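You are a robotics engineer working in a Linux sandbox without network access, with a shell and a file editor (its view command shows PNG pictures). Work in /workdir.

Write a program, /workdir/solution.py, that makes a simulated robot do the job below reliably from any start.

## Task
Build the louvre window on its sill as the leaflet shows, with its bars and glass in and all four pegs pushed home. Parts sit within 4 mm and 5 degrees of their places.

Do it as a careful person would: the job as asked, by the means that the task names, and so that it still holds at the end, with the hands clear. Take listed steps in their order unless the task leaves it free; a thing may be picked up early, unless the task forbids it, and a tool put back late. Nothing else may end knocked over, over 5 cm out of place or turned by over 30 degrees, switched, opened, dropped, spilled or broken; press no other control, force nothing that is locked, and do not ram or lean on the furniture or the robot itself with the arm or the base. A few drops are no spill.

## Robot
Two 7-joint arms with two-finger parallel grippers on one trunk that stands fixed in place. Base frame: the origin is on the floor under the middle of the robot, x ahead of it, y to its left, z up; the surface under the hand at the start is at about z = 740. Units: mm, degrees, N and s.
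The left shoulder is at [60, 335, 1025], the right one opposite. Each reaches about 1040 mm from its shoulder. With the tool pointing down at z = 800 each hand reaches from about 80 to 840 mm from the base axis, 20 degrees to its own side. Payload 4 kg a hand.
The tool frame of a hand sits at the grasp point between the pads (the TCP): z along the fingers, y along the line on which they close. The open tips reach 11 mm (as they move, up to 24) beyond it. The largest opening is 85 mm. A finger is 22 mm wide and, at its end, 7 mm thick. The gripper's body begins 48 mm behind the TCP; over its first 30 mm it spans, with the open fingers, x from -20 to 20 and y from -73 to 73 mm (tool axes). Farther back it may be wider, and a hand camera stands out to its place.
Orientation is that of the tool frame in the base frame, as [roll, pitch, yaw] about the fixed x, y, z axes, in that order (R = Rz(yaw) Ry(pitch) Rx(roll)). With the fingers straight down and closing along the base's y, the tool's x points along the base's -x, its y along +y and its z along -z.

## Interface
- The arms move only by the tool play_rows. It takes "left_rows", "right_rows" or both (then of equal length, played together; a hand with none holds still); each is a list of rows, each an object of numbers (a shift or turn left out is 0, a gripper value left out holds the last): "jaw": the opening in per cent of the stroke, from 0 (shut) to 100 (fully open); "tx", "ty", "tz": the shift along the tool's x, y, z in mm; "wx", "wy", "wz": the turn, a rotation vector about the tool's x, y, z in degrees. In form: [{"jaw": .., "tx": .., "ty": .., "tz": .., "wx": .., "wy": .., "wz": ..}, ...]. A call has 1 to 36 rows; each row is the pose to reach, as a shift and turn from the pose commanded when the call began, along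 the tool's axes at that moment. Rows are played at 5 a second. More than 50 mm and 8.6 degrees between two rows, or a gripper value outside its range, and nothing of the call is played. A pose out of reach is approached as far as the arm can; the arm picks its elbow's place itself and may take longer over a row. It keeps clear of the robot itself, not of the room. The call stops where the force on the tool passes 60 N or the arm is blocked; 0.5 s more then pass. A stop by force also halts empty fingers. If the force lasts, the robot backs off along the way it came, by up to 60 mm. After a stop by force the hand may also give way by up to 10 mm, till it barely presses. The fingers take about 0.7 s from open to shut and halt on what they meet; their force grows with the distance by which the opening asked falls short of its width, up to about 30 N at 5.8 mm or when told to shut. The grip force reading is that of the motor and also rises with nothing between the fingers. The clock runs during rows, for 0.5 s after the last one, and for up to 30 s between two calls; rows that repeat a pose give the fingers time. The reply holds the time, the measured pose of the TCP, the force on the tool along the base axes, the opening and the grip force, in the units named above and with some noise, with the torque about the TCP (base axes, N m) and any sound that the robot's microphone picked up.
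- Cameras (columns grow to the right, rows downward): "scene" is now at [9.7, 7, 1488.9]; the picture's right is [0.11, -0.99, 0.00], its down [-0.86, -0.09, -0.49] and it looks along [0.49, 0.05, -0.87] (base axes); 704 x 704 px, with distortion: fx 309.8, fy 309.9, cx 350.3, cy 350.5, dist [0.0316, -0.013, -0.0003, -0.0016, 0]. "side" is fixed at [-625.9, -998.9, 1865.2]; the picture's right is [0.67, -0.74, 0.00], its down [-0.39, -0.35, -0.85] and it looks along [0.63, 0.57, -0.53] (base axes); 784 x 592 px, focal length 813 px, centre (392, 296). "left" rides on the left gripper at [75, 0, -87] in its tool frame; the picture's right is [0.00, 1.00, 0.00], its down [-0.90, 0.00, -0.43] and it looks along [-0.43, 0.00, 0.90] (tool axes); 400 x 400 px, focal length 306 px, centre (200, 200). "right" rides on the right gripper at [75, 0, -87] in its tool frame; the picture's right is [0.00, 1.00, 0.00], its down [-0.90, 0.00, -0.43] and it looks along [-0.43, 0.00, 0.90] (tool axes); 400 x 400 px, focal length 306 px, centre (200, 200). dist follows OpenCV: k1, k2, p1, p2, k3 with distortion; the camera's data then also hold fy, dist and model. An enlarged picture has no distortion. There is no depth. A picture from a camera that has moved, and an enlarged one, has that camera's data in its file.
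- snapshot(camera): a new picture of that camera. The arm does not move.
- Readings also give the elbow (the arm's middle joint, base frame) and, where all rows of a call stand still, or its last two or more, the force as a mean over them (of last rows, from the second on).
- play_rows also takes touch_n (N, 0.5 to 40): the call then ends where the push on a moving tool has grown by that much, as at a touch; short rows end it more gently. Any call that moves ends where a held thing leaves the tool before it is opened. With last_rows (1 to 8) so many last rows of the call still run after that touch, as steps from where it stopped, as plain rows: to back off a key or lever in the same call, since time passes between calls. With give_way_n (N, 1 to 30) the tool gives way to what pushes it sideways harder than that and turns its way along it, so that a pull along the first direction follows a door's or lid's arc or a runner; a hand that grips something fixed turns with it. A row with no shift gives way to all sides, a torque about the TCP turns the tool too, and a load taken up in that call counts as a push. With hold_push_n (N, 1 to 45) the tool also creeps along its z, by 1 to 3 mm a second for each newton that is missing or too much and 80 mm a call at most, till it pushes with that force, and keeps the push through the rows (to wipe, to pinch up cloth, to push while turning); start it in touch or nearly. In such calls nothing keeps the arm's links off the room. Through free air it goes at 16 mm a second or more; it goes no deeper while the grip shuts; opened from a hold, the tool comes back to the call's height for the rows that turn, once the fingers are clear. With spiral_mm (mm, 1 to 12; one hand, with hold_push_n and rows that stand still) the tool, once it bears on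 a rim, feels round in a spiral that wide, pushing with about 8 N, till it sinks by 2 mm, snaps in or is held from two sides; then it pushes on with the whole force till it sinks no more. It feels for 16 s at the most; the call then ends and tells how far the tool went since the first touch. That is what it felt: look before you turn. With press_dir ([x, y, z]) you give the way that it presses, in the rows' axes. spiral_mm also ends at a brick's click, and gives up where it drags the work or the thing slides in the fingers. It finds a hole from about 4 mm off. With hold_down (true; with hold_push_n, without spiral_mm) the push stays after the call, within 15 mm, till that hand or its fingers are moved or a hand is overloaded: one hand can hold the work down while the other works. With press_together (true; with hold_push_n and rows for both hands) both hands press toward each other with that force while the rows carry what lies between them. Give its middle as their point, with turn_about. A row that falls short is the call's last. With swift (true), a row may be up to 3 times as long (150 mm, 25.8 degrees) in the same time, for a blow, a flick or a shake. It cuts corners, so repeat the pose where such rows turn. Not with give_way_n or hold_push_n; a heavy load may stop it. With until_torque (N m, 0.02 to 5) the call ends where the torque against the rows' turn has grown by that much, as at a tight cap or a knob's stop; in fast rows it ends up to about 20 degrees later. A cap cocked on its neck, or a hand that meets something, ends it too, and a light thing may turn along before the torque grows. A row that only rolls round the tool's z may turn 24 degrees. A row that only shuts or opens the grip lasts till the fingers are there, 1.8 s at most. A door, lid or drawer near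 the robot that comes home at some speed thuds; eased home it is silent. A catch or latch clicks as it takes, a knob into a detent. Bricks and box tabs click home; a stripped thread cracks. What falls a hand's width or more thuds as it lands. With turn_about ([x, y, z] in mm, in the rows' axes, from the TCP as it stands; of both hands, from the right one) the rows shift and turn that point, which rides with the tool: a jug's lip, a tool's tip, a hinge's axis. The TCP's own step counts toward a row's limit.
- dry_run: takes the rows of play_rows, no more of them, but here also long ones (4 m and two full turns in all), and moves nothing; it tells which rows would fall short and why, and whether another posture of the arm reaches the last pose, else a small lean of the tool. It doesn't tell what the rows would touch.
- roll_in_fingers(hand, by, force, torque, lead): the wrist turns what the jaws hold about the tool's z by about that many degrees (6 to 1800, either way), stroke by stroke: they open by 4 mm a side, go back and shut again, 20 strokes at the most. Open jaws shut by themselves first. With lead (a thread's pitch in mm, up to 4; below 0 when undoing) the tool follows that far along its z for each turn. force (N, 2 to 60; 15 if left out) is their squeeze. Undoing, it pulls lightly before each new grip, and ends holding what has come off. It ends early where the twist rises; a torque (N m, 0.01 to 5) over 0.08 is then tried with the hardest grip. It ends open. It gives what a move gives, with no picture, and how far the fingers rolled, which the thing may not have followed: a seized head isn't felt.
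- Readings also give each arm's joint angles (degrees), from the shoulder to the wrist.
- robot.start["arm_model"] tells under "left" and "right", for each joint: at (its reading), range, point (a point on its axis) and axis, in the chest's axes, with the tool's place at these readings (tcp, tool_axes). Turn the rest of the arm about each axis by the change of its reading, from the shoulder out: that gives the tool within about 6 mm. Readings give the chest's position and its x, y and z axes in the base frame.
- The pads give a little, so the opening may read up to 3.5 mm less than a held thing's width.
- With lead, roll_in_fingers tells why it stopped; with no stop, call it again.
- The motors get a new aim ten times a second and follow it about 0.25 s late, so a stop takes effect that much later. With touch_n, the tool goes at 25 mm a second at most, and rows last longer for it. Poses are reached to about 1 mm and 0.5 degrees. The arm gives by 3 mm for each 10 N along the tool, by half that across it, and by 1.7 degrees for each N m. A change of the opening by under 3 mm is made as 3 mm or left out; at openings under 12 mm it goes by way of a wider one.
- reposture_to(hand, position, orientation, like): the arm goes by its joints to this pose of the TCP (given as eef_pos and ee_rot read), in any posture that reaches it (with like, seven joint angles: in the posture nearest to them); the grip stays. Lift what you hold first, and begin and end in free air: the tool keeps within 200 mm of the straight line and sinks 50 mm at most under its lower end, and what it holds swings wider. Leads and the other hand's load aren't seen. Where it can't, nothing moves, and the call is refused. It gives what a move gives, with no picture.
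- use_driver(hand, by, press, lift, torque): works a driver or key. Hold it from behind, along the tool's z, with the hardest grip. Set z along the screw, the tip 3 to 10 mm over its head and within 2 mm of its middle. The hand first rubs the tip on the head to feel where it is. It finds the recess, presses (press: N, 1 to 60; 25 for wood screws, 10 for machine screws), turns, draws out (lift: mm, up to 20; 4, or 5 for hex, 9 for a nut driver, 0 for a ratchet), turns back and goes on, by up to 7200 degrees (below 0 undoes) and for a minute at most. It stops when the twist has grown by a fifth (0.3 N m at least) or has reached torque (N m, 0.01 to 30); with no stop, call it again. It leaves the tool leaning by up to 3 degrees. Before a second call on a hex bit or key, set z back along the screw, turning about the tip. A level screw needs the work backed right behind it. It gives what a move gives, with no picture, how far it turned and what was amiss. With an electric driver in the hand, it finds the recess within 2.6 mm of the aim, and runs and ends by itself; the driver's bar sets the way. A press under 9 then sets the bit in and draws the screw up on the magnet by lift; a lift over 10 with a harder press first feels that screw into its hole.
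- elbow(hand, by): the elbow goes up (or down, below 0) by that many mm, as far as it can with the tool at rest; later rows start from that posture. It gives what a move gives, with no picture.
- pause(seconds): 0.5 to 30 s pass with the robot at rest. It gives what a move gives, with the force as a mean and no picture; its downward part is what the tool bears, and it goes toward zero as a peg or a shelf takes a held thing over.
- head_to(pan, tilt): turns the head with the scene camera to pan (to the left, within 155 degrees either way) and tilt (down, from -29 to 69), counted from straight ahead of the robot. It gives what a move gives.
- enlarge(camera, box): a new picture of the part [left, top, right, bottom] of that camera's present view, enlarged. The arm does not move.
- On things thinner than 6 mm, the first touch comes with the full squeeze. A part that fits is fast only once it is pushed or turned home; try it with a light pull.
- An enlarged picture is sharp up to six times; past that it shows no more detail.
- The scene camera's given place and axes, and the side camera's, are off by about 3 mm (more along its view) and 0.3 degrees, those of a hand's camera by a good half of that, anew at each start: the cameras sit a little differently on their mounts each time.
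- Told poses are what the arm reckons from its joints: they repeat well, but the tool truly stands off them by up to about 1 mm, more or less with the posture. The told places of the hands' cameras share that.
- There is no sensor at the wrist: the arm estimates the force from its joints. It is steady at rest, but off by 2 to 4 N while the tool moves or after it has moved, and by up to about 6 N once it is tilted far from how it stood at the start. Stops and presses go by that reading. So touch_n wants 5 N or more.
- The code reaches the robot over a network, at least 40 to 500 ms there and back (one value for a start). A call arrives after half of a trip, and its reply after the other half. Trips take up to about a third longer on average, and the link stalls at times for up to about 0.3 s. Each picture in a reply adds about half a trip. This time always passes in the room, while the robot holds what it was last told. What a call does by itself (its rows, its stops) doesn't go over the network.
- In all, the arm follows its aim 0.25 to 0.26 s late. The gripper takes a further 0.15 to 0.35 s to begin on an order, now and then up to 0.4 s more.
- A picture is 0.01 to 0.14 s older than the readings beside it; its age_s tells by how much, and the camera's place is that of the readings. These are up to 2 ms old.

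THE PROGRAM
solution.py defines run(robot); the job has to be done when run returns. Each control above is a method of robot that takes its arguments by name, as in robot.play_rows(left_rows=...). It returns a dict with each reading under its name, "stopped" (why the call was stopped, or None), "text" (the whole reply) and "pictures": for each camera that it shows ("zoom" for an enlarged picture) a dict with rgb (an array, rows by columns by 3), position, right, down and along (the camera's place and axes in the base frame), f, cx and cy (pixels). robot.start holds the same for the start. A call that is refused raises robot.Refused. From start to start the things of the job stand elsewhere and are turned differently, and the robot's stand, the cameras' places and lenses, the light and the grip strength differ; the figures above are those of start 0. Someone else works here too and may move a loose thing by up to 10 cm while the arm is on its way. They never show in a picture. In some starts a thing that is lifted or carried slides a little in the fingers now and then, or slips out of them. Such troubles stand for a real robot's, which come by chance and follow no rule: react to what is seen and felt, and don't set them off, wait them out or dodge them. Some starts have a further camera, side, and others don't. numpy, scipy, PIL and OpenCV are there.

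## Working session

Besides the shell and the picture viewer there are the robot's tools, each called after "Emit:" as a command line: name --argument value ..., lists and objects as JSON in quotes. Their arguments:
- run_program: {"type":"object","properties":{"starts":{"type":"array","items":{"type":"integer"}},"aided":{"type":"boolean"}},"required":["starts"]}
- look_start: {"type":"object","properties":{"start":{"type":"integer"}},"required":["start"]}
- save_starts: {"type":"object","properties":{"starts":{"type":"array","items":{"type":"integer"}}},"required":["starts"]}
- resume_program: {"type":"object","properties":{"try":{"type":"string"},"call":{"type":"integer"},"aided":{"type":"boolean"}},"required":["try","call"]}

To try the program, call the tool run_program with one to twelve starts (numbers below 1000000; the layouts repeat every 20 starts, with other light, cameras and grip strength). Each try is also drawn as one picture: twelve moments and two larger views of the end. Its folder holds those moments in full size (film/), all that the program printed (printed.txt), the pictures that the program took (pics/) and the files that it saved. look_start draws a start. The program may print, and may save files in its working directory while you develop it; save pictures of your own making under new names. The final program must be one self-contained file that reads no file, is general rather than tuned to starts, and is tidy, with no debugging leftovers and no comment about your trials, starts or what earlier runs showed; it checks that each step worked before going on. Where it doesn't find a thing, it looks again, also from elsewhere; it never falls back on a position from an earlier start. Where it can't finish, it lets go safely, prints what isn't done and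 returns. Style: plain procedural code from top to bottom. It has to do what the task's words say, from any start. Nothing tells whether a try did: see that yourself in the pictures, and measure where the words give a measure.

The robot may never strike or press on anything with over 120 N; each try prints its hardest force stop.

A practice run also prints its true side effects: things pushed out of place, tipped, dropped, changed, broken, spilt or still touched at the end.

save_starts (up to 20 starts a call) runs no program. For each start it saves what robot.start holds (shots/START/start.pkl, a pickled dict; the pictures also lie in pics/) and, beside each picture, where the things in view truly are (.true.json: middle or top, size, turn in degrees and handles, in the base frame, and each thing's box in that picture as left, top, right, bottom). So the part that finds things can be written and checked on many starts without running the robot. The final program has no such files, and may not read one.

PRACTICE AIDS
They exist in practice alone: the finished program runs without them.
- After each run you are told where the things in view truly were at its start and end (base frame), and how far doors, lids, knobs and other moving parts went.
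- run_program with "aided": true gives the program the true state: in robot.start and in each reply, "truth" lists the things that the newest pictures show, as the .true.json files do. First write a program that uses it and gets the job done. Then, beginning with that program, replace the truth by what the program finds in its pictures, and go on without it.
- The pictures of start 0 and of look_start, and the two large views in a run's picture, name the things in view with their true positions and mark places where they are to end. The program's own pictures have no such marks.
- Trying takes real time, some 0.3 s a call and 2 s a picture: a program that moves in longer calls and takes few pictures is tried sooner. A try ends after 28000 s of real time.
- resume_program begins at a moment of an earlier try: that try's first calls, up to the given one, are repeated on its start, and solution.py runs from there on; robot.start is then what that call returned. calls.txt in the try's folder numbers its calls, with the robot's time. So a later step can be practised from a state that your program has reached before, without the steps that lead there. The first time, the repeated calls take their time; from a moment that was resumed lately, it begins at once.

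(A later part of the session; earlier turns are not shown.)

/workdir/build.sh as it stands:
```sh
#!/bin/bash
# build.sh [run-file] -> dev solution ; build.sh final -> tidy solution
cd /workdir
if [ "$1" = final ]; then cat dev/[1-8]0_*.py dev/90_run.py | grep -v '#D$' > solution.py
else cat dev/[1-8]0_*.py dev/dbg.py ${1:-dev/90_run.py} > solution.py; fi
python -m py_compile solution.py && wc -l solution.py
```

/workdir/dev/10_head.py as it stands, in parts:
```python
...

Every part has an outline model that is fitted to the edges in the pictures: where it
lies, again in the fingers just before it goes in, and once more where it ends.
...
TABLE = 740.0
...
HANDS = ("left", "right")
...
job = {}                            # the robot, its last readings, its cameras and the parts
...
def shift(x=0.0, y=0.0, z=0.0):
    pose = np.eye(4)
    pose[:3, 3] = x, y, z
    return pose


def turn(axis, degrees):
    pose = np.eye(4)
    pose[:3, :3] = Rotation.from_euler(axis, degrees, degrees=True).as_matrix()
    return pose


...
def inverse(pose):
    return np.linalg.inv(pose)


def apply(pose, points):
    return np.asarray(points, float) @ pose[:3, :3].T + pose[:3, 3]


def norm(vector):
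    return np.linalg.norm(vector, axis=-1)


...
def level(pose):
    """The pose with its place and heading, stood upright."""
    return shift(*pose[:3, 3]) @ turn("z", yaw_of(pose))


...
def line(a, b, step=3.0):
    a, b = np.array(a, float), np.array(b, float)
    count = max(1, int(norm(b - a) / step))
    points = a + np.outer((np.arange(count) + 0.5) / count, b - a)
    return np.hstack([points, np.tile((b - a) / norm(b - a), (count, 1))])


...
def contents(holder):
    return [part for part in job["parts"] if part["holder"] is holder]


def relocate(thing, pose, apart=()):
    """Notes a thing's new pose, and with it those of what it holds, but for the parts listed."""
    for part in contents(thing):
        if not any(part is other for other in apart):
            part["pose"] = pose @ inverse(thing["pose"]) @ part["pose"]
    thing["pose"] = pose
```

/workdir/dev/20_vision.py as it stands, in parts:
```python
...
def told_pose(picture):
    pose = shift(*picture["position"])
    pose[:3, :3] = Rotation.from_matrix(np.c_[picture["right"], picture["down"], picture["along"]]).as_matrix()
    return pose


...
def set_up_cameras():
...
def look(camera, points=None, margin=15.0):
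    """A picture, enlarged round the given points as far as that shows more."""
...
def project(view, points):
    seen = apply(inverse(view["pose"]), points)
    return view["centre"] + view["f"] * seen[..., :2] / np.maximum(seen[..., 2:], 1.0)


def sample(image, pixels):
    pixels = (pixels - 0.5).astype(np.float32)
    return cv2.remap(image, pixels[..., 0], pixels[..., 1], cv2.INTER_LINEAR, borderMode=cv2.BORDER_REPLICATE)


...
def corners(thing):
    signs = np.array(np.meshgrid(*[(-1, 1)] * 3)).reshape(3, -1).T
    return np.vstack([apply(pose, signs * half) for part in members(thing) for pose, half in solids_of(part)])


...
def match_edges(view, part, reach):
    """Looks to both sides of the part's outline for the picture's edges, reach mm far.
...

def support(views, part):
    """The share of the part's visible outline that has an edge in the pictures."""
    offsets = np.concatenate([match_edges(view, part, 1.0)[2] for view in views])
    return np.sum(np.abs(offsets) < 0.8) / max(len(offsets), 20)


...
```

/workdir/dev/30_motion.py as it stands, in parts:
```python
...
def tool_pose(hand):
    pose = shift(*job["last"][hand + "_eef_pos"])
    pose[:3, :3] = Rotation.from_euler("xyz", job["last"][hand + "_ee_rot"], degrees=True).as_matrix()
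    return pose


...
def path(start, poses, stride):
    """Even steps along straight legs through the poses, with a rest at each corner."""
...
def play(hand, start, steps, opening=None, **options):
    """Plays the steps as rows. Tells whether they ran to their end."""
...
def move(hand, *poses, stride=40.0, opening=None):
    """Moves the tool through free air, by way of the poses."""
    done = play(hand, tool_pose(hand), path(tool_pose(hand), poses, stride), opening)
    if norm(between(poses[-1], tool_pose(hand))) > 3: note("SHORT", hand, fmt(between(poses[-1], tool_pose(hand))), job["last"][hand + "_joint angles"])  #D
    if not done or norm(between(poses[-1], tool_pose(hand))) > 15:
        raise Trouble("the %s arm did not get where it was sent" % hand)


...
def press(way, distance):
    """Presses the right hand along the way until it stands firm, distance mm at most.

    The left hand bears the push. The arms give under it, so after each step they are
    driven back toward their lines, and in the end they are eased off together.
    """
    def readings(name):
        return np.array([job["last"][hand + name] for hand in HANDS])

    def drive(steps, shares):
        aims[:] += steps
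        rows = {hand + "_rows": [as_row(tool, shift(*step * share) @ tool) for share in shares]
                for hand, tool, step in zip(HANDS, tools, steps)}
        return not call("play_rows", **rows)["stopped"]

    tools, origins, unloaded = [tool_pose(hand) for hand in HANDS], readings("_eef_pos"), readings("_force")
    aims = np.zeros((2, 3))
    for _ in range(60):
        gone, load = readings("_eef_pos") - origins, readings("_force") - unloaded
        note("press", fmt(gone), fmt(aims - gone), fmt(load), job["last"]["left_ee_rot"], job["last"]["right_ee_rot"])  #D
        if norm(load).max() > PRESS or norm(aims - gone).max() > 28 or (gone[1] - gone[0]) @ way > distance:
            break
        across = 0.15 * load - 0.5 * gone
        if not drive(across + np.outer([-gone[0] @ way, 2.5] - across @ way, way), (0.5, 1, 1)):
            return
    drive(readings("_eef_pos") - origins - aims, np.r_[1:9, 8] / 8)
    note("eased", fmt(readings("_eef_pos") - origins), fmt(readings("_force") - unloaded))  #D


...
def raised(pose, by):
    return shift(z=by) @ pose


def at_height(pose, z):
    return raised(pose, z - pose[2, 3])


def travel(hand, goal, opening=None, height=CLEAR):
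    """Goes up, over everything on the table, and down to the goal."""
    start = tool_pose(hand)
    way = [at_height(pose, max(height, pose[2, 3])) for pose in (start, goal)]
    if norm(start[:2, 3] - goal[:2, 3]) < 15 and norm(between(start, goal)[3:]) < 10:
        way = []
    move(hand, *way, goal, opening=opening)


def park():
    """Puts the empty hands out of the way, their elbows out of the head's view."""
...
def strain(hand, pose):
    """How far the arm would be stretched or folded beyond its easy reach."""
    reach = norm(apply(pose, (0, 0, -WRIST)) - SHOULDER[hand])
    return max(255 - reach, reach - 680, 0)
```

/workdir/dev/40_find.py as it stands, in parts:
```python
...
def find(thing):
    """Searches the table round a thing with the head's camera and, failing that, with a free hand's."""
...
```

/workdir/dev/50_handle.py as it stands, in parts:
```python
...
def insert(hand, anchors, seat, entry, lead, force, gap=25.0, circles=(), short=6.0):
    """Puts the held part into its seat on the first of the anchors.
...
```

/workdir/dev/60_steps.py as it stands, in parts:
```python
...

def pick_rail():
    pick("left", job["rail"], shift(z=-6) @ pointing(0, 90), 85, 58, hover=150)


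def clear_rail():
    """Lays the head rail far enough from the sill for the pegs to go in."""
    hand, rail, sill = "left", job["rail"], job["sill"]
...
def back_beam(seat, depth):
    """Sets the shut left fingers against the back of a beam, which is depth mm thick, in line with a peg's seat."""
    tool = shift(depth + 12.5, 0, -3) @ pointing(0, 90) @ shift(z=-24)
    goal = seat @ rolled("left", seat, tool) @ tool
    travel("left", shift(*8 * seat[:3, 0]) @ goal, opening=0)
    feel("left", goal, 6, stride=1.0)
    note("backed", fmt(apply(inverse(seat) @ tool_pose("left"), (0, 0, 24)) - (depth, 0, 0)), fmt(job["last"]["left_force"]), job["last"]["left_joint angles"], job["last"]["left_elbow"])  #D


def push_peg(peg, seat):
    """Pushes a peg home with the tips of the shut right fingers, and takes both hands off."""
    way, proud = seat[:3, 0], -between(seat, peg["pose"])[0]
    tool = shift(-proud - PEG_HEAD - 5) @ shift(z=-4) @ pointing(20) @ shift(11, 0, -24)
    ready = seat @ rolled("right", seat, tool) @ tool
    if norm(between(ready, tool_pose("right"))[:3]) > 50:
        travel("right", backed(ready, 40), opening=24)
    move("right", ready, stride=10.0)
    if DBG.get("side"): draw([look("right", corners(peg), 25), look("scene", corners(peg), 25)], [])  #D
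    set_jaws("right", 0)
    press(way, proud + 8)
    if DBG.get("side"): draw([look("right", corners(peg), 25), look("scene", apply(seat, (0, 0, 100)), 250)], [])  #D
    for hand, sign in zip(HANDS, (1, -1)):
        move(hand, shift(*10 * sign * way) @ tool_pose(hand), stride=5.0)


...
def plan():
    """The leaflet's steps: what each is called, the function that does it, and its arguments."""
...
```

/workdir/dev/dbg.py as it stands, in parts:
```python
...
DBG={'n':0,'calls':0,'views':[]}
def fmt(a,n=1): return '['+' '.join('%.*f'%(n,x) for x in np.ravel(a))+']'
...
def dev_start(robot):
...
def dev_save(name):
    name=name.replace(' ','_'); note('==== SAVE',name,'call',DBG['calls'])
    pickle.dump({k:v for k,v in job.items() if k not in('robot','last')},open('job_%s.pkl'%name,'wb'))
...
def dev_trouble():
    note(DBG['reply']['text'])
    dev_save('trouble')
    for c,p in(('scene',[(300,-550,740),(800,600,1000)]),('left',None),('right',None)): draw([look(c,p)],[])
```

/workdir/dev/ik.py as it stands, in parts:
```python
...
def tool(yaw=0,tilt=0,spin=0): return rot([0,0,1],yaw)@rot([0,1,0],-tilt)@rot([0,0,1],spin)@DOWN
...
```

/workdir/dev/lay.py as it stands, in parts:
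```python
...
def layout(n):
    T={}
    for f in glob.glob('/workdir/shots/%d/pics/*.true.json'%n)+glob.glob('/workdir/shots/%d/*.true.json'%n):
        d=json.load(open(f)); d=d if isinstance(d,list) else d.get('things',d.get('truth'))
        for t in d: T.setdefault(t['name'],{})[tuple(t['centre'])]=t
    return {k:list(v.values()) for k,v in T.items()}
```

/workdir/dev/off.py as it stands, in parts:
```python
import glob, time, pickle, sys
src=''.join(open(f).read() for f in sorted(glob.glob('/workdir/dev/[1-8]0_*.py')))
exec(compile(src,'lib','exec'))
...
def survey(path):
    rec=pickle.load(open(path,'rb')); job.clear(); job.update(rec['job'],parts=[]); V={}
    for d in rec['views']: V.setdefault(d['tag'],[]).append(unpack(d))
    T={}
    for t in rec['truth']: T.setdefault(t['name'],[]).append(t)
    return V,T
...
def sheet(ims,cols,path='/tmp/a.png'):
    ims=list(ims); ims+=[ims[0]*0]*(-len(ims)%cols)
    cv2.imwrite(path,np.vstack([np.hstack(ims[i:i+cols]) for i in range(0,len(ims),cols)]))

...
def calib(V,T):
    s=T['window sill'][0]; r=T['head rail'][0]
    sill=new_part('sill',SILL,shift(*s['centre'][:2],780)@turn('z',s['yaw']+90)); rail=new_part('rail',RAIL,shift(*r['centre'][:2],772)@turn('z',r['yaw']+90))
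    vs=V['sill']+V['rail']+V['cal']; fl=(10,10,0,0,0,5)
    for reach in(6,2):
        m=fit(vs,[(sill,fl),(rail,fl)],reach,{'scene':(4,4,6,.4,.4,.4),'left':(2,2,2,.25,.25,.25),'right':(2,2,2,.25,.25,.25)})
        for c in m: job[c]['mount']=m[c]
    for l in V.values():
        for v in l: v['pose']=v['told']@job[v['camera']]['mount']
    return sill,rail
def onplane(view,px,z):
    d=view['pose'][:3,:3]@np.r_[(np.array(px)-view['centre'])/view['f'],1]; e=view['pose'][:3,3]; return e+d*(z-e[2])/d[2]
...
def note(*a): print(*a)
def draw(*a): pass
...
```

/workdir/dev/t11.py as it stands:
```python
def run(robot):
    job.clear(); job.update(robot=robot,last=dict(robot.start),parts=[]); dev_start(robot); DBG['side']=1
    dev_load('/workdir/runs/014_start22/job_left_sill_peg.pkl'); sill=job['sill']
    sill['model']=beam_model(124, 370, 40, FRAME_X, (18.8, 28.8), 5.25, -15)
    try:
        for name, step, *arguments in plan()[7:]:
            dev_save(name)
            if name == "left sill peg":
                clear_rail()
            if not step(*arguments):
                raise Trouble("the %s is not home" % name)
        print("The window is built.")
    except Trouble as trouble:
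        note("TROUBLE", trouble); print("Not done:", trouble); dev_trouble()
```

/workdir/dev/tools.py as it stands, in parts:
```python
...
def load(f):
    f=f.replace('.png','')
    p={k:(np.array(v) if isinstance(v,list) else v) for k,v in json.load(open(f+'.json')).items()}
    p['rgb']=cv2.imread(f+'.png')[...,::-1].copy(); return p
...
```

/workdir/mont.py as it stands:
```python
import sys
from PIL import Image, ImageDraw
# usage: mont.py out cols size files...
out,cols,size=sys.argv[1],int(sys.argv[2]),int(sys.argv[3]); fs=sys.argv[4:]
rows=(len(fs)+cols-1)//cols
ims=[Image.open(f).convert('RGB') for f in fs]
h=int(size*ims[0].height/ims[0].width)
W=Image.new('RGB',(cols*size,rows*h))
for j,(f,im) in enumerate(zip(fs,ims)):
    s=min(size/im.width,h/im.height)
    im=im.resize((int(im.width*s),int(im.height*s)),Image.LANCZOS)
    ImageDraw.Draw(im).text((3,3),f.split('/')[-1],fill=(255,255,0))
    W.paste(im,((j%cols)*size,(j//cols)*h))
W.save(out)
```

View /tmp/a.png

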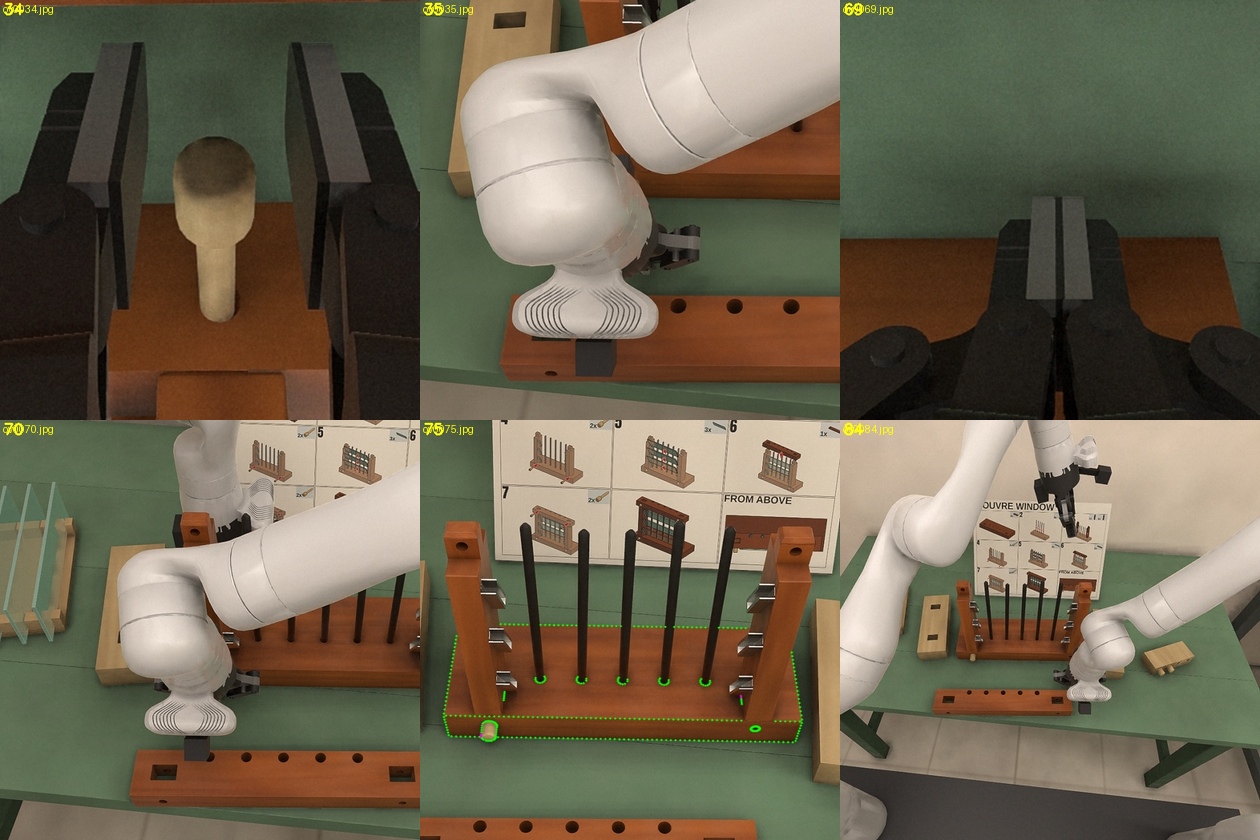

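```bash
cd /workdir && cat > /tmp/leaf.py <<'EOF'
import sys; sys.path.insert(0,'/workdir/dev')
from off import *; from lay import layout
ims=[]
for n in range(20):
    st=pickle.load(open('/workdir/shots/%d/start.pkl'%n,'rb')); p=st['pictures']['scene']; T=layout(n); s=T['window sill'][0]
    S=shift(*s['centre'][:2],740)@turn('z',s['yaw']+90)
    xs,ys=np.meshgrid(np.arange(330,0,-2.),np.arange(300,-300,-2.),indexing='ij')
    P=apply(S,np.stack([xs,ys,0*xs],-1)); v={'pose':told_pose(p),'f':p['f'],'centre':np.array([p['cx'],p['cy']])}
    im=sample(p['rgb'],project(v,P))[...,::-1].copy()
    for x,c in((62,(255,255,0)),(129,(0,0,255)),(200,(0,255,255))): cv2.line(im,(0,(330-x)//2),(300,(330-x)//2),c,1)
    cv2.putText(im,str(n),(3,160),0,.6,(255,255,255),2); ims.append(im)
sheet(ims,4)
EOF
python /tmp/leaf.py
```

```text
(no output)
```

View /tmp/a.png

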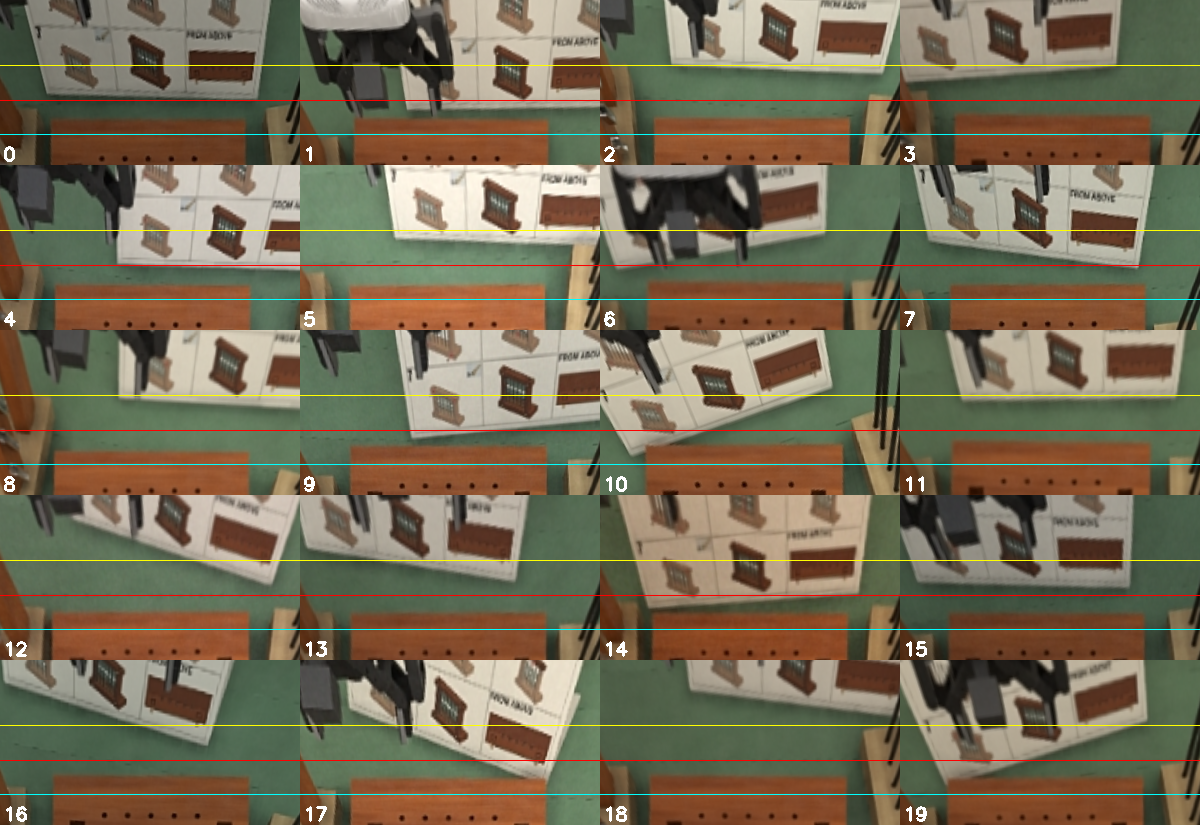

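```bash
cd /workdir && python - <<'EOF'
import sys; sys.path.insert(0,'/workdir/dev')
from off import *
ims=[]
have=[n for n in range(20) if 'side' in pickle.load(open('shots/%d/start.pkl'%n,'rb'))['pictures']]
print(have)
for n in [k for k in (0,10,19,17,14,1) if k in have][:3]:
    st=pickle.load(open('shots/%d/start.pkl'%n,'rb'))
    for c in('scene','side'):
        p=st['pictures'][c]; v={'pose':told_pose(p),'f':p['f'],'centre':np.array([p['cx'],p['cy']])}
        u=project(v,np.array([720.,40,860])).astype(int)-90
        ims.append(cv2.resize(p['rgb'][u[1]:u[1]+180,u[0]:u[0]+180,::-1],None,fx=3,fy=3,interpolation=cv2.INTER_CUBIC)); print(n,c,u)
sheet(ims[:4],2)
EOF
```

```text
[0, 1, 2, 3, 4, 5, 6, 7, 8, 9, 10, 11, 12, 13, 14, 15, 16, 17, 18, 19]
0 scene [275 154]
0 side [354 187]
10 scene [253 204]
10 side [176 139]
19 scene [254 237]
19 side [454 167]
```

View /tmp/a.png

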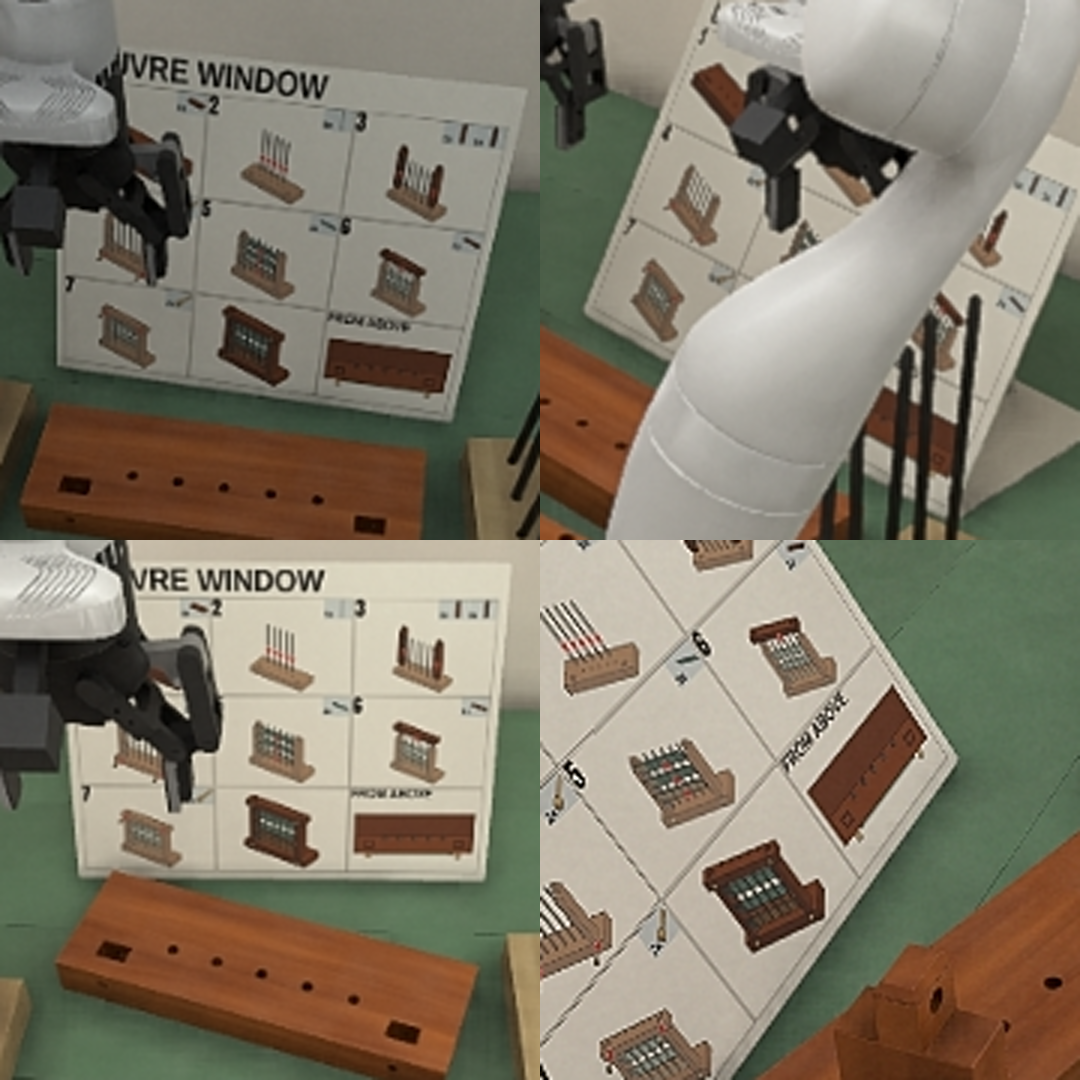

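```bash
cd /workdir && python - <<'EOF'
import sys; sys.path.insert(0,'/workdir/dev')
from off import *; from lay import layout
for n,o,pts in((0,(275,154),[(56,366),(455,421),(527,89)]),(10,(253,204),[(77,339),(486,341),(511,23)])):
    p=pickle.load(open('shots/%d/start.pkl'%n,'rb'))['pictures']['scene']; v={'pose':told_pose(p),'f':p['f'],'centre':np.array([p['cx'],p['cy']])}
    px=np.array(pts)/3+o
    K=np.array([[p['f'],0,p['cx']],[0,p['f'],p['cy']],[0,0,1]]); px=cv2.undistortPoints(px[:,None],K,np.array(p['dist']),P=K)[:,0]
    a,b=onplane(v,px[0],742),onplane(v,px[1],742); e=(a-b)/norm(a-b)
    eye=v['pose'][:3,3]; d=v['pose'][:3,:3]@np.r_[(px[2]-v['centre'])/v['f'],1]; t=eye+d*((b-eye)@e)/(d@e)
    print(a,b,t,norm(a-b),norm(t-b),np.degrees(np.arccos((t-b)[2]/norm(t-b))))
    s=layout(n)['window sill'][0]; S=shift(*s['centre'][:2],740)@turn('z',s['yaw']+90); print(apply(inverse(S),[a,b,t]))
p=pickle.load(open('shots/0/start.pkl','rb'))['pictures']; print({k:[x for x in v if x!='rgb'] for k,v in p.items()})
EOF
python mont.py /tmp/a.png 2 600 runs/021_start22/ov0084.jpg runs/021_start22/film/11_395s.png; python -c "
from PIL import Image
im=Image.open('/workdir/runs/021_start22/ov0084.jpg').crop((230,0,430,200)).resize((800,800),Image.LANCZOS); im.save('/tmp/a.png')"
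```

```text
[683.83 260.96 742.  ] [ 653.76 -160.99  742.  ] [ 824.83 -173.18  987.26] 423.02780163153324 299.2759736043156 34.96312765999755
[[ 140.21  206.59    2.  ]
 [ 132.27 -216.37    2.  ]
 [ 303.74 -219.59  247.26]]
[739.   246.33 742.  ] [ 748.11 -180.86  742.  ] [ 903.13 -177.55 1004.47] 427.28369665882354 304.8473023285324 30.572632871004085
[[  74.12  237.88    2.  ]
 [ 214.79 -165.59    2.  ]
 [ 361.2  -114.54  264.47]]
{'scene': ['position', 'right', 'down', 'along', 'f', 'cx', 'cy', 'fy', 'dist', 'model', 'age_s'], 'right': ['position', 'right', 'down', 'along', 'f', 'cx', 'cy', 'age_s'], 'left': ['position', 'right', 'down', 'along', 'f', 'cx', 'cy', 'age_s'], 'side': ['position', 'right', 'down', 'along', 'f', 'cx', 'cy', 'age_s']}
```

```bash
cd /workdir && python - <<'EOF'
p='dev/30_motion.py'; s=open(p).read()
s=s.replace('''def at_height(pose, z):
    return raised(pose, z - pose[2, 3])
''','''def aloft(hand, pose, height):
    """The tool's pose, raised to that height. An empty hand is tipped between its fingers as its reach requires."""
    pose = raised(pose, max(height - pose[2, 3], 0))
    tipped = [pose @ turn("y", angle) for angle in (0, 15, -15, 30, -30, 45, -45)]
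    return pose if contents(job[hand]) else min(tipped, key=lambda tool: strain(hand, tool) + 999 * (tool[2, 2] > -0.45))
''')
s=s.replace("way = [at_height(pose, max(height, pose[2, 3])) for pose in (start, goal)]","way = [aloft(hand, pose, height) for pose in (start, goal)]")
s=s.replace('''    done = play(hand, tool_pose(hand), path(''','''    if max(strain(hand, pose) for pose in poses) > 12: note("STRAIN", hand, fmt([strain(hand, pose) for pose in poses]))  #D
    done = play(hand, tool_pose(hand), path(''')
open(p,'w').write(s)
p='dev/60_steps.py'; s=open(p).read()
s=s.replace('shift(*8 * seat[:3, 0]) @ goal','shift(*6 * seat[:3, 0]) @ goal')
s=s.replace('''        move(hand, shift(*10 * sign * way) @ tool_pose(hand), stride=5.0)''','''        move(hand, shift(*6 * sign * way) @ tool_pose(hand), stride=5.0)''')
open(p,'w').write(s)
EOF
grep -n at_height dev/[1-9]0*.py; cat > lg.sh <<'EOF'
#!/bin/bash
# lg.sh run [tail]: the log without routine lines
cut -c1-${3:-200} /workdir/runs/$1*/log.txt | grep -v "> play_rows ('l'.*('r'.*) $" | grep -v '^left\|^right\|^chest\|^head' | awk '/ press /{p=$0; n++; next} n{print "  (" n " presses, last:) " p; n=0} {print}' | tail -n ${2:-60}
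EOF
chmod +x lg.sh; ./build.sh dev/t11.py
```

```text
1158 solution.py
```

Emit:
resume_program --try "014_start22" --call 162

```text
start 22: the program ran to its end; ended at 600 s after 195 calls; force stops 0; side effects: none; picture: runs/022_start22/film.png
truly, at the start (base frame, mm): window sill middle [553.0, 41.0, 760.0], turned -85.0 degrees; left jamb middle [520.0, 292.0, 885.0], turned -79.0 degrees; right jamb middle [636.0, 327.0, 885.0], turned -79.0 degrees; burglar bar middle [484.0, -208.0, 875.0], turned -92.0 degrees; burglar bar middle [527.0, -204.0, 875.0], turned -92.0 degrees; burglar bar middle [568.0, -211.0, 875.0], turned -92.0 degrees; burglar bar middle [610.0, -207.0, 875.0], turned -92.0 degrees; burglar bar middle [651.0, -214.0, 875.0], turned -92.0 degrees; glass blade middle [625.0, 514.0, 788.0], turned 13.0 degrees; glass blade middle [633.0, 479.0, 788.0], turned 13.0 degrees; glass blade middle [641.0, 443.0, 788.0], turned 13.0 degrees; head rail middle [384.0, 75.0, 756.0], turned -99.0 degrees; frame peg middle [501.0, -340.0, 763.0], turned -66.0 degrees; frame peg middle [515.0, -369.0, 763.0], turned -66.0 degrees; frame peg middle [528.0, -398.0, 763.0], turned -66.0 degrees; frame peg middle [541.0, -427.0, 763.0], turned -66.0 degrees
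truly, at the end (base frame, mm): window sill middle [555.0, 42.0, 760.0], turned -84.0 degrees; left jamb middle [508.0, 170.0, 885.0], turned -84.0 degrees; right jamb middle [535.0, -94.0, 885.0], turned -84.0 degrees; burglar bar middle [533.0, 128.0, 877.0], turned -74.0 degrees; burglar bar middle [535.0, 81.0, 877.0], turned -75.0 degrees; burglar bar middle [539.0, 38.0, 877.0], turned -76.0 degrees; burglar bar middle [549.0, -4.0, 877.0], turned -78.0 degrees; burglar bar middle [551.0, -47.0, 877.0], turned -81.0 degrees; glass blade middle [510.0, 36.0, 951.0], turned -84.0 degrees; glass blade middle [509.0, 36.0, 885.0], turned -84.0 degrees; glass blade middle [509.0, 38.0, 819.0], turned -84.0 degrees; head rail middle [355.0, 73.0, 756.0], turned -81.0 degrees; frame peg middle [501.0, -339.0, 763.0], turned -66.0 degrees; frame peg middle [514.0, -368.0, 763.0], turned -67.0 degrees; frame peg middle [524.0, -101.0, 765.0], turned -84.0 degrees; frame peg middle [495.0, 175.0, 765.0], turned -82.0 degrees
Not done: the head rail slipped out of the fingers
```

```bash
cd /workdir && ./lg.sh 022 100 230 | tail -n +20
```

```text
73 spot sill [73] [553.5 41.3 780.0][0.00 0.00 4.96] [0.6 0.4 -0.0 -0.0 0.0 -0.2] 0.99
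73 inspect peg 73 [-0.6 -0.2 -0.0 -0.0 -0.0 0.0] 0.70
73 ==== SAVE right_sill_peg call 73
75 spot peg block [75] [531.7 -376.0 777.0][-0.00 -0.00 24.53] [-0.3 0.4 -0.0 -0.0 0.0 -0.2] 0.97
77 grip peg [0.0 -0.2 0.6 -0.2 0.2 0.3] [-60.6, 71.2, -78.8, 116.5, 84.6, 59.8, 149.2]
78 aside [0.0 0.0 0.0] roll 0
82 backed [12.9 -1.0 -2.1] [0.2 0.8 -0.9] [25.3, 62.6, -8.3, 54.8, -10.9, 52.8, 62.6] [399.8, 175.2, 1218.9]
85 sight [84, 85] [-0.3 -0.3 0.1 0.1 0.7 0.3] held [1.00 0.00] anchors [1.00 0.97] True ['[-0.2 -1.1 -0.8]', '[0.0 0.0 0.1]']
86 lined [-0.42 -0.23 -0.08] [0.17 0.06 -0.24] [4.6, 45.6, -45.4, 121.5, 80.5, 38.3, 75.6]
86 in [-35.43 0.02 -0.03 0.17 0.06 -0.24] [-1.0 0.3 -0.3]
87    > play_rows ('r', '[444.6 -107.1 775.9]', '[2.7 0.3 -2.4]', 14.4) stopped in row 11 (right hand): TOUCH
88 in [-20.14 0.40 -0.63 0.17 0.06 -0.24] [2.7 0.2 -2.4]
  (30 presses, last:) 122 press [2.1 1.6 0.7 50.3 3.6 0.1] [-22.4 -9.1 -7.8 22.1 0.6 6.1] [29.5 3.7 2.8 -36.4 -5.9 4.4] [-177.8, -19.4, -85.0] [-179.8, 17.3, -174.6]
123 eased [2.5 1.8 0.8 49.1 3.7 -0.5] [2.7 0.4 -0.2 -5.0 -0.3 1.6]
130 spot sill [130] [555.0 41.9 780.0][-0.00 0.00 5.98] [1.5 0.4 -0.0 -0.0 -0.0 1.0] 0.99
130 inspect peg 130 [-0.3 0.0 -0.0 0.0 -0.0 -0.0] 1.00
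130 ==== SAVE glass_blade_1 call 130
132 spot rack of glass [132] [632.9 478.7 750.0][-0.00 0.00 13.04] [1.1 0.0 -0.0 -0.0 0.0 -0.0] 0.92
134 grip glass blade [0.0 0.0 0.1 -0.0 -0.3 -0.1] [-9.6, 50.9, 3.1, 71.0, -2.8, 58.4, 0.0]
136 STRAIN left [31.8 0.0 0.0]
140 sight [139, 140] [-0.1 -1.1 2.4 -0.1 -0.5 0.2] held [1.00 0.00] anchors [0.69 0.99 0.23 0.93 0.00 0.86] True ['[-0.5 0.1 -0.1]', '[-0.1 -0.1 -0.2]']
141 lined [0.24 0.21 0.07] [-0.00 0.21 0.03] [41.4, 26.1, -14.4, 110.6, 53.6, 40.5, -10.2]
141 in [0.26 0.18 76.43 -0.00 0.21 0.03] [1.9 1.2 -3.4]
143    > play_rows ('l', '[493.7 35.7 846.3]', '[0.2 1.3 -1.8]', 4.8) stopped in row 6 (left hand): TOUCH
144 in [-0.03 0.48 2.54 0.27 0.11 0.11] [-0.4 1.3 -3.1]
148 spot sill [148] [555.0 41.8 780.0][-0.00 0.00 5.99] [-0.0 -0.1 -0.0 -0.0 0.0 0.0] 0.88
148 inspect glass blade 148 [-0.3 0.7 0.0 0.0 -0.1 0.0] 0.58
148 ==== SAVE glass_blade_2 call 148
150 spot rack of glass [150] [633.3 478.8 750.0][-0.00 0.00 13.01] [0.4 0.0 0.0 -0.0 -0.0 -0.0] 0.96
152 grip glass blade [0.5 -0.4 -0.8 -0.0 0.2 0.0] [-23.5, 52.3, -17.8, 71.0, 16.4, 59.0, -9.1]
154 STRAIN left [30.5 0.0 0.0]
158 sight [157, 158] [-0.1 -1.7 1.2 -0.2 -0.7 -0.3] held [1.00 0.96] anchors [0.76 0.83 0.29 0.81 0.30 0.81] True ['[0.0 0.1 -0.2]', '[-0.3 -0.1 0.2]']
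161 lined [-0.71 -1.14 -0.07] [0.10 -0.15 0.16] [23.1, 24.1, -40.0, 105.1, 54.9, 54.8, -7.1]
161 in [-0.75 -1.06 76.85 0.10 -0.15 0.16] [-0.4 1.1 -4.3]
163 in [-0.05 -0.82 -2.11 0.54 -0.25 0.13] [1.0 1.5 3.2]
167 spot sill [167] [555.0 41.9 780.0][-0.00 0.00 5.99] [0.0 0.0 -0.0 -0.0 -0.0 0.0] 0.88
167 inspect glass blade 167 [-0.8 -1.7 0.0 0.0 -0.2 0.2] 0.71
167 ==== SAVE glass_blade_3 call 167
169 spot rack of glass [169] [633.2 478.8 750.0][-0.00 0.00 13.01] [-0.1 -0.0 0.0 0.0 0.0 -0.0] 1.00
171 grip glass blade [-0.3 0.3 0.1 -0.3 -0.1 0.0] [-22.8, 51.6, -9.1, 70.5, 8.0, 58.6, -0.2]
173 STRAIN left [32.3 0.0 0.0]
177 sight [176, 177] [-1.2 -1.5 4.4 -0.2 -0.2 -0.4] held [1.00 0.81] anchors [0.54 0.87 0.43 0.80 0.44 0.74] True ['[-0.1 0.2 0.2]', '[-0.1 0.1 -0.1]']
179 lined [0.08 -0.36 -0.39] [0.38 0.11 -0.09] [24.8, 18.8, -37.0, 96.3, 44.2, 62.5, 6.2]
179 in [-0.16 -0.37 76.13 0.38 0.11 -0.09] [0.3 3.0 -4.8]
181 in [0.57 -0.82 -1.81 0.10 0.01 -0.16] [-1.0 5.2 2.0]
185 spot sill [185] [554.9 41.8 780.0][-0.00 0.00 5.99] [-0.1 -0.0 -0.0 0.0 -0.0 -0.0] 0.88
185 inspect glass blade 185 [-0.6 -1.4 0.0 0.0 -0.2 -0.0] 0.57
185 ==== SAVE head_rail call 185
187 spot head rail [187] [351.3 71.5 771.9][-0.10 -0.10 5.31] [0.5 -0.6 -0.0 0.0 0.0 0.0] 0.97
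189 grip head rail [-0.6 -0.2 0.0 0.0 0.1 0.1] [31.4, 38.4, -13.9, 117.2, 19.6, 26.4, 24.8]
192    > play_rows ('l', '[352.2 71.7 902.0]', '[1.0 0.1 -1.0]', 0.3) stopped in row 3 (left hand): the held thing left the tool
192 TROUBLE the head rail slipped out of the fingers
192 time_s: 599.6
stopped in row 3 (left hand): the held thing left the tool; the commanded pose is now the measured one
192 ==== SAVE trouble call 192
```

```bash
cd /workdir && ls runs/022_start22/pics | wc -l; ls -la --time-style=full-iso runs/022_start22/ | awk '{print $7,$9}' | cut -c1-8,19- | sort | tr '\n' ';'; ls runs/022_start22/pics | head -20 | tr '\n' ' '; python mont.py /tmp/a.png 3 500 runs/022_start22/ov0{148,167,185,139,157,176}.jpg
```

```text
76
 ;00:00:00 calls.txt;00:00:00 film.png;06:35:55 ..;06:35:55 solution.py;06:35:56 job_left_sill_peg.pkl;06:36:02 ov0004.jpg;06:36:24 ov0017.jpg;06:36:49 ov0026.jpg;06:36:49 ov0027.jpg;06:37:07 ov0033.jpg;06:37:07 ov0034.jpg;06:39:12 ov0067.jpg;06:39:12 ov0068.jpg;06:39:26 job_right_sill_peg.pkl;06:39:26 ov0073.jpg;06:39:30 ov0075.jpg;06:39:54 ov0084.jpg;06:39:54 ov0085.jpg;06:40:09 ov0091.jpg;06:40:09 ov0092.jpg;06:42:30 ov0124.jpg;06:42:30 ov0125.jpg;06:42:45 job_glass_blade_1.pkl;06:42:45 ov0130.jpg;06:42:52 ov0132.jpg;06:43:10 ov0139.jpg;06:43:10 ov0140.jpg;06:43:42 job_glass_blade_2.pkl;06:43:42 ov0148.jpg;06:43:48 ov0150.jpg;06:44:07 ov0157.jpg;06:44:07 ov0158.jpg;06:44:48 job_glass_blade_3.pkl;06:44:48 ov0167.jpg;06:44:54 ov0169.jpg;06:45:10 ov0176.jpg;06:45:10 ov0177.jpg;06:45:50 job_head_rail.pkl;06:45:50 ov0185.jpg;06:45:55 ov0187.jpg;06:46:05 job_trouble.pkl;06:46:05 log.txt;06:46:05 printed.txt;06:46:06 ov0193.jpg;06:46:06 ov0194.jpg;06:46:06 ov0195.jpg;06:46:06 pics;06:46:06 views.pkl;06:46:21 .;06:46:21 film;194_zoom.json 194_zoom.png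 195_zoom.json 195_zoom.png 196_zoom.json 196_zoom.png 198_zoom.json 198_zoom.png 209_zoom.json 209_zoom.png 210_zoom.json 210_zoom.png 213_zoom.json 213_zoom.png 223_zoom.json 223_zoom.png 224_zoom.json 224_zoom.png 231_zoom.json 231_zoom.png 
```

View /tmp/a.png

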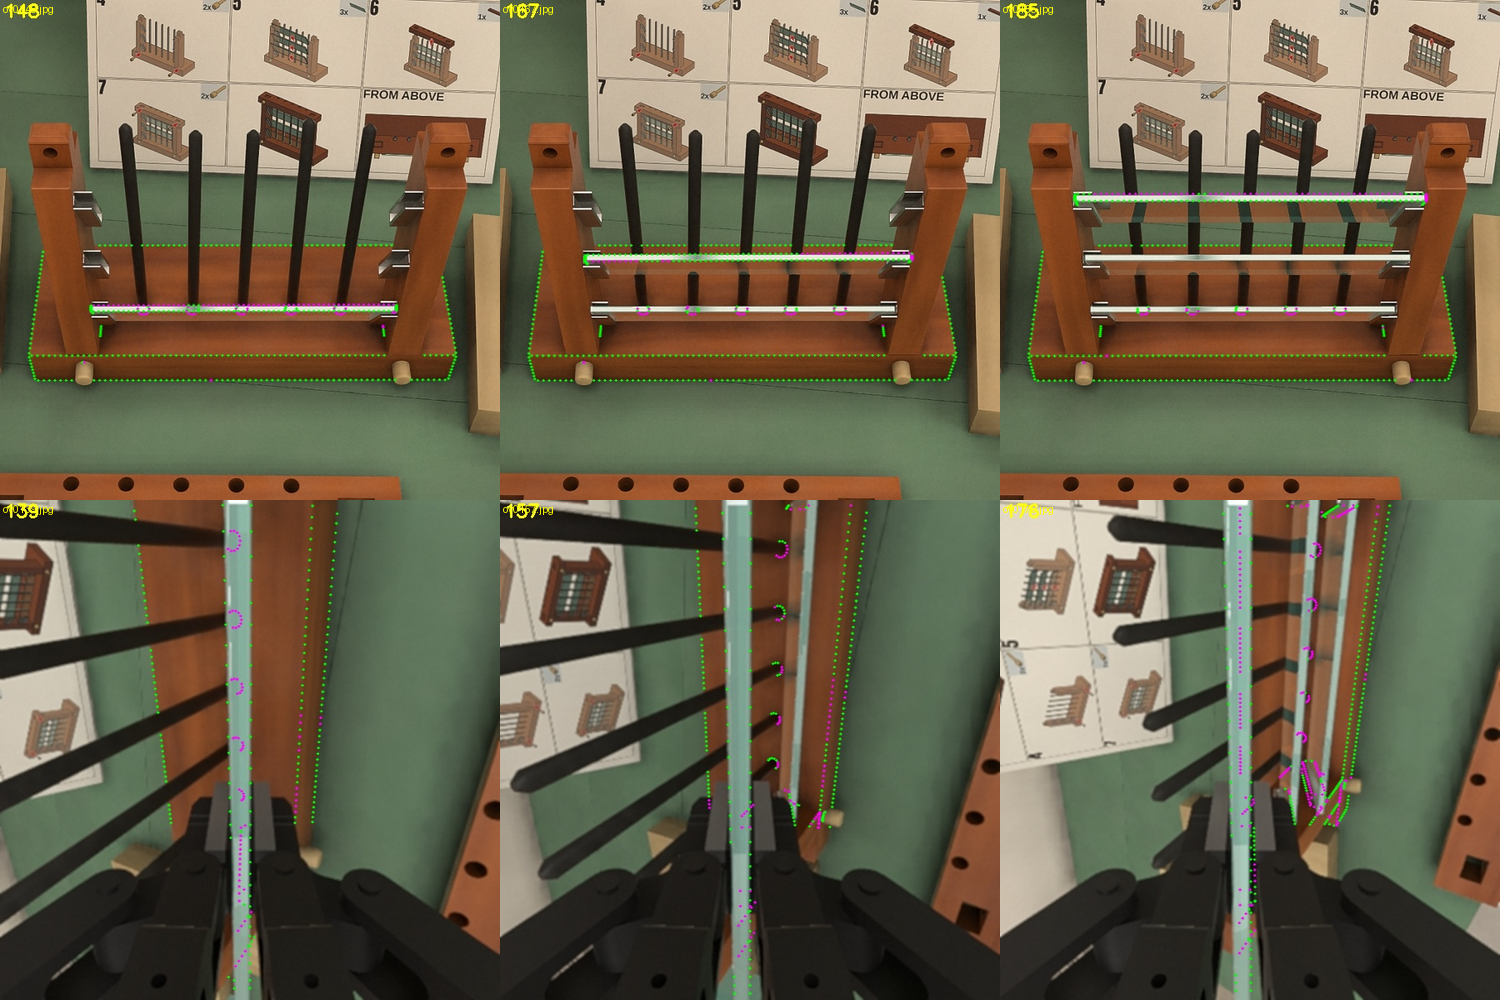

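```bash
cd /workdir && python - <<'EOF'
p='dev/30_motion.py'; s=open(p).read()
s=s.replace('''    aims = np.zeros((2, 3))
    for _ in range(60):
        gone, load = readings("_eef_pos") - origins, readings("_force") - unloaded
''','''    aims, before = np.zeros((2, 3)), 0.0
    for _ in range(50):
        gone, load = readings("_eef_pos") - origins, readings("_force") - unloaded
        depth = (gone[1] - gone[0]) @ way
''')
s=s.replace('''norm(aims - gone).max() > 28 or (gone[1] - gone[0]) @ way > distance:
            break
        across = 0.15 * load - 0.5 * gone
        if not drive(across + np.outer([-gone[0] @ way, 2.5] - across @ way, way), (0.5, 1, 1)):
            return
''','''norm(aims - gone).max() > 27 or depth > distance:
            break
        across = 0.15 * load - 0.5 * gone
        along = [-1.5 * gone[0] @ way, 2.2 + np.clip(depth - before, 0, 2)]
        before = depth
        if not drive(across + np.outer(along - across @ way, way), (0.7, 1)):
            return
''')
open(p,'w').write(s)
p='dev/60_steps.py'; s=open(p).read()
s=s.replace('shift(depth + 12.5, 0, -3)','shift(depth + 11.5, 0, -3)').replace('shift(*6 * seat[:3, 0]) @ goal','shift(*7 * seat[:3, 0]) @ goal')
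s=s.replace('''    if DBG.get("side"): draw([look("right", corners(peg), 25), look("scene", corners(peg), 25)], [])  #D\n''','')
s=s.replace('''    if DBG.get("side"): draw([look("right", corners(peg), 25), look("scene", apply(seat, (0, 0, 100)), 250)], [])  #D\n''','')
s=s.replace('''def pick_rail():
''','''def pick_rail():
    rail = job["rail"]
    if abs(rail["pose"][2, 3] - TABLE - 32) > 1:
        relocate(rail, raised(level(rail["pose"]), TABLE + 32 - rail["pose"][2, 3]))
        find(rail)
''')
open(p,'w').write(s)
p='dev/20_vision.py'; s=open(p).read()
s=s.replace('''def support(views, part):
    """The share of the part's visible outline that has an edge in the pictures."""
    offsets = np.concatenate([match_edges(view, part, 1.0)[2] for view in views])
    return np.sum(np.abs(offsets) < 0.8) / max(len(offsets), 20)''','''def support(views, part):
    """The share of the part's visible outline that has an edge in the pictures. Glare blurs that of glass."""
    tolerance = 1.5 if part["model"]["tint"] == "glass" else 0.8
    offsets = np.concatenate([match_edges(view, part, 1.25 * tolerance)[2] for view in views])
    return np.sum(np.abs(offsets) < tolerance) / max(len(offsets), 20)''')
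open(p,'w').write(s)
EOF
cat > dev/t12.py <<'EOF'
def do_steps(steps):
    for name, step, *arguments in steps:
        dev_save(name)
        if name == "left sill peg":
            clear_rail()
        for attempt in range(3):
            try:
                if not step(*arguments):
                    note("NOT HOME", name); print("not home", name)
                break
            except Astray as trouble:
                note("ASTRAY", name, trouble); print("astray", name, trouble)
                dev_save("astray%d" % DBG["calls"])
                for h in HANDS:
                    if not contents(job[h]): move(h, raised(tool_pose(h), 0))
                park()
                draw([look("scene", [(330,-480,740),(700,560,900)])], [])
                if name != "head rail":
                    for p in job["parts"][:]:
                        if p["holder"] is None and p["name"] in ("bar", "peg", "glass blade"): p["pose"] = shift(z=-2000)
                    if "jamb" in name: raise
                    break
def run(robot):
    job.clear(); job.update(robot=robot,last=dict(robot.start),parts=[]); dev_start(robot)
    set_up_cameras()
    try:
        survey()
        do_steps(plan())
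        park()
        print("The window is built.")
    except Trouble as trouble:
        note("TROUBLE", trouble); print("Not done:", trouble); dev_trouble()
EOF
./build.sh dev/t12.py
```

```text
1182 solution.py
```

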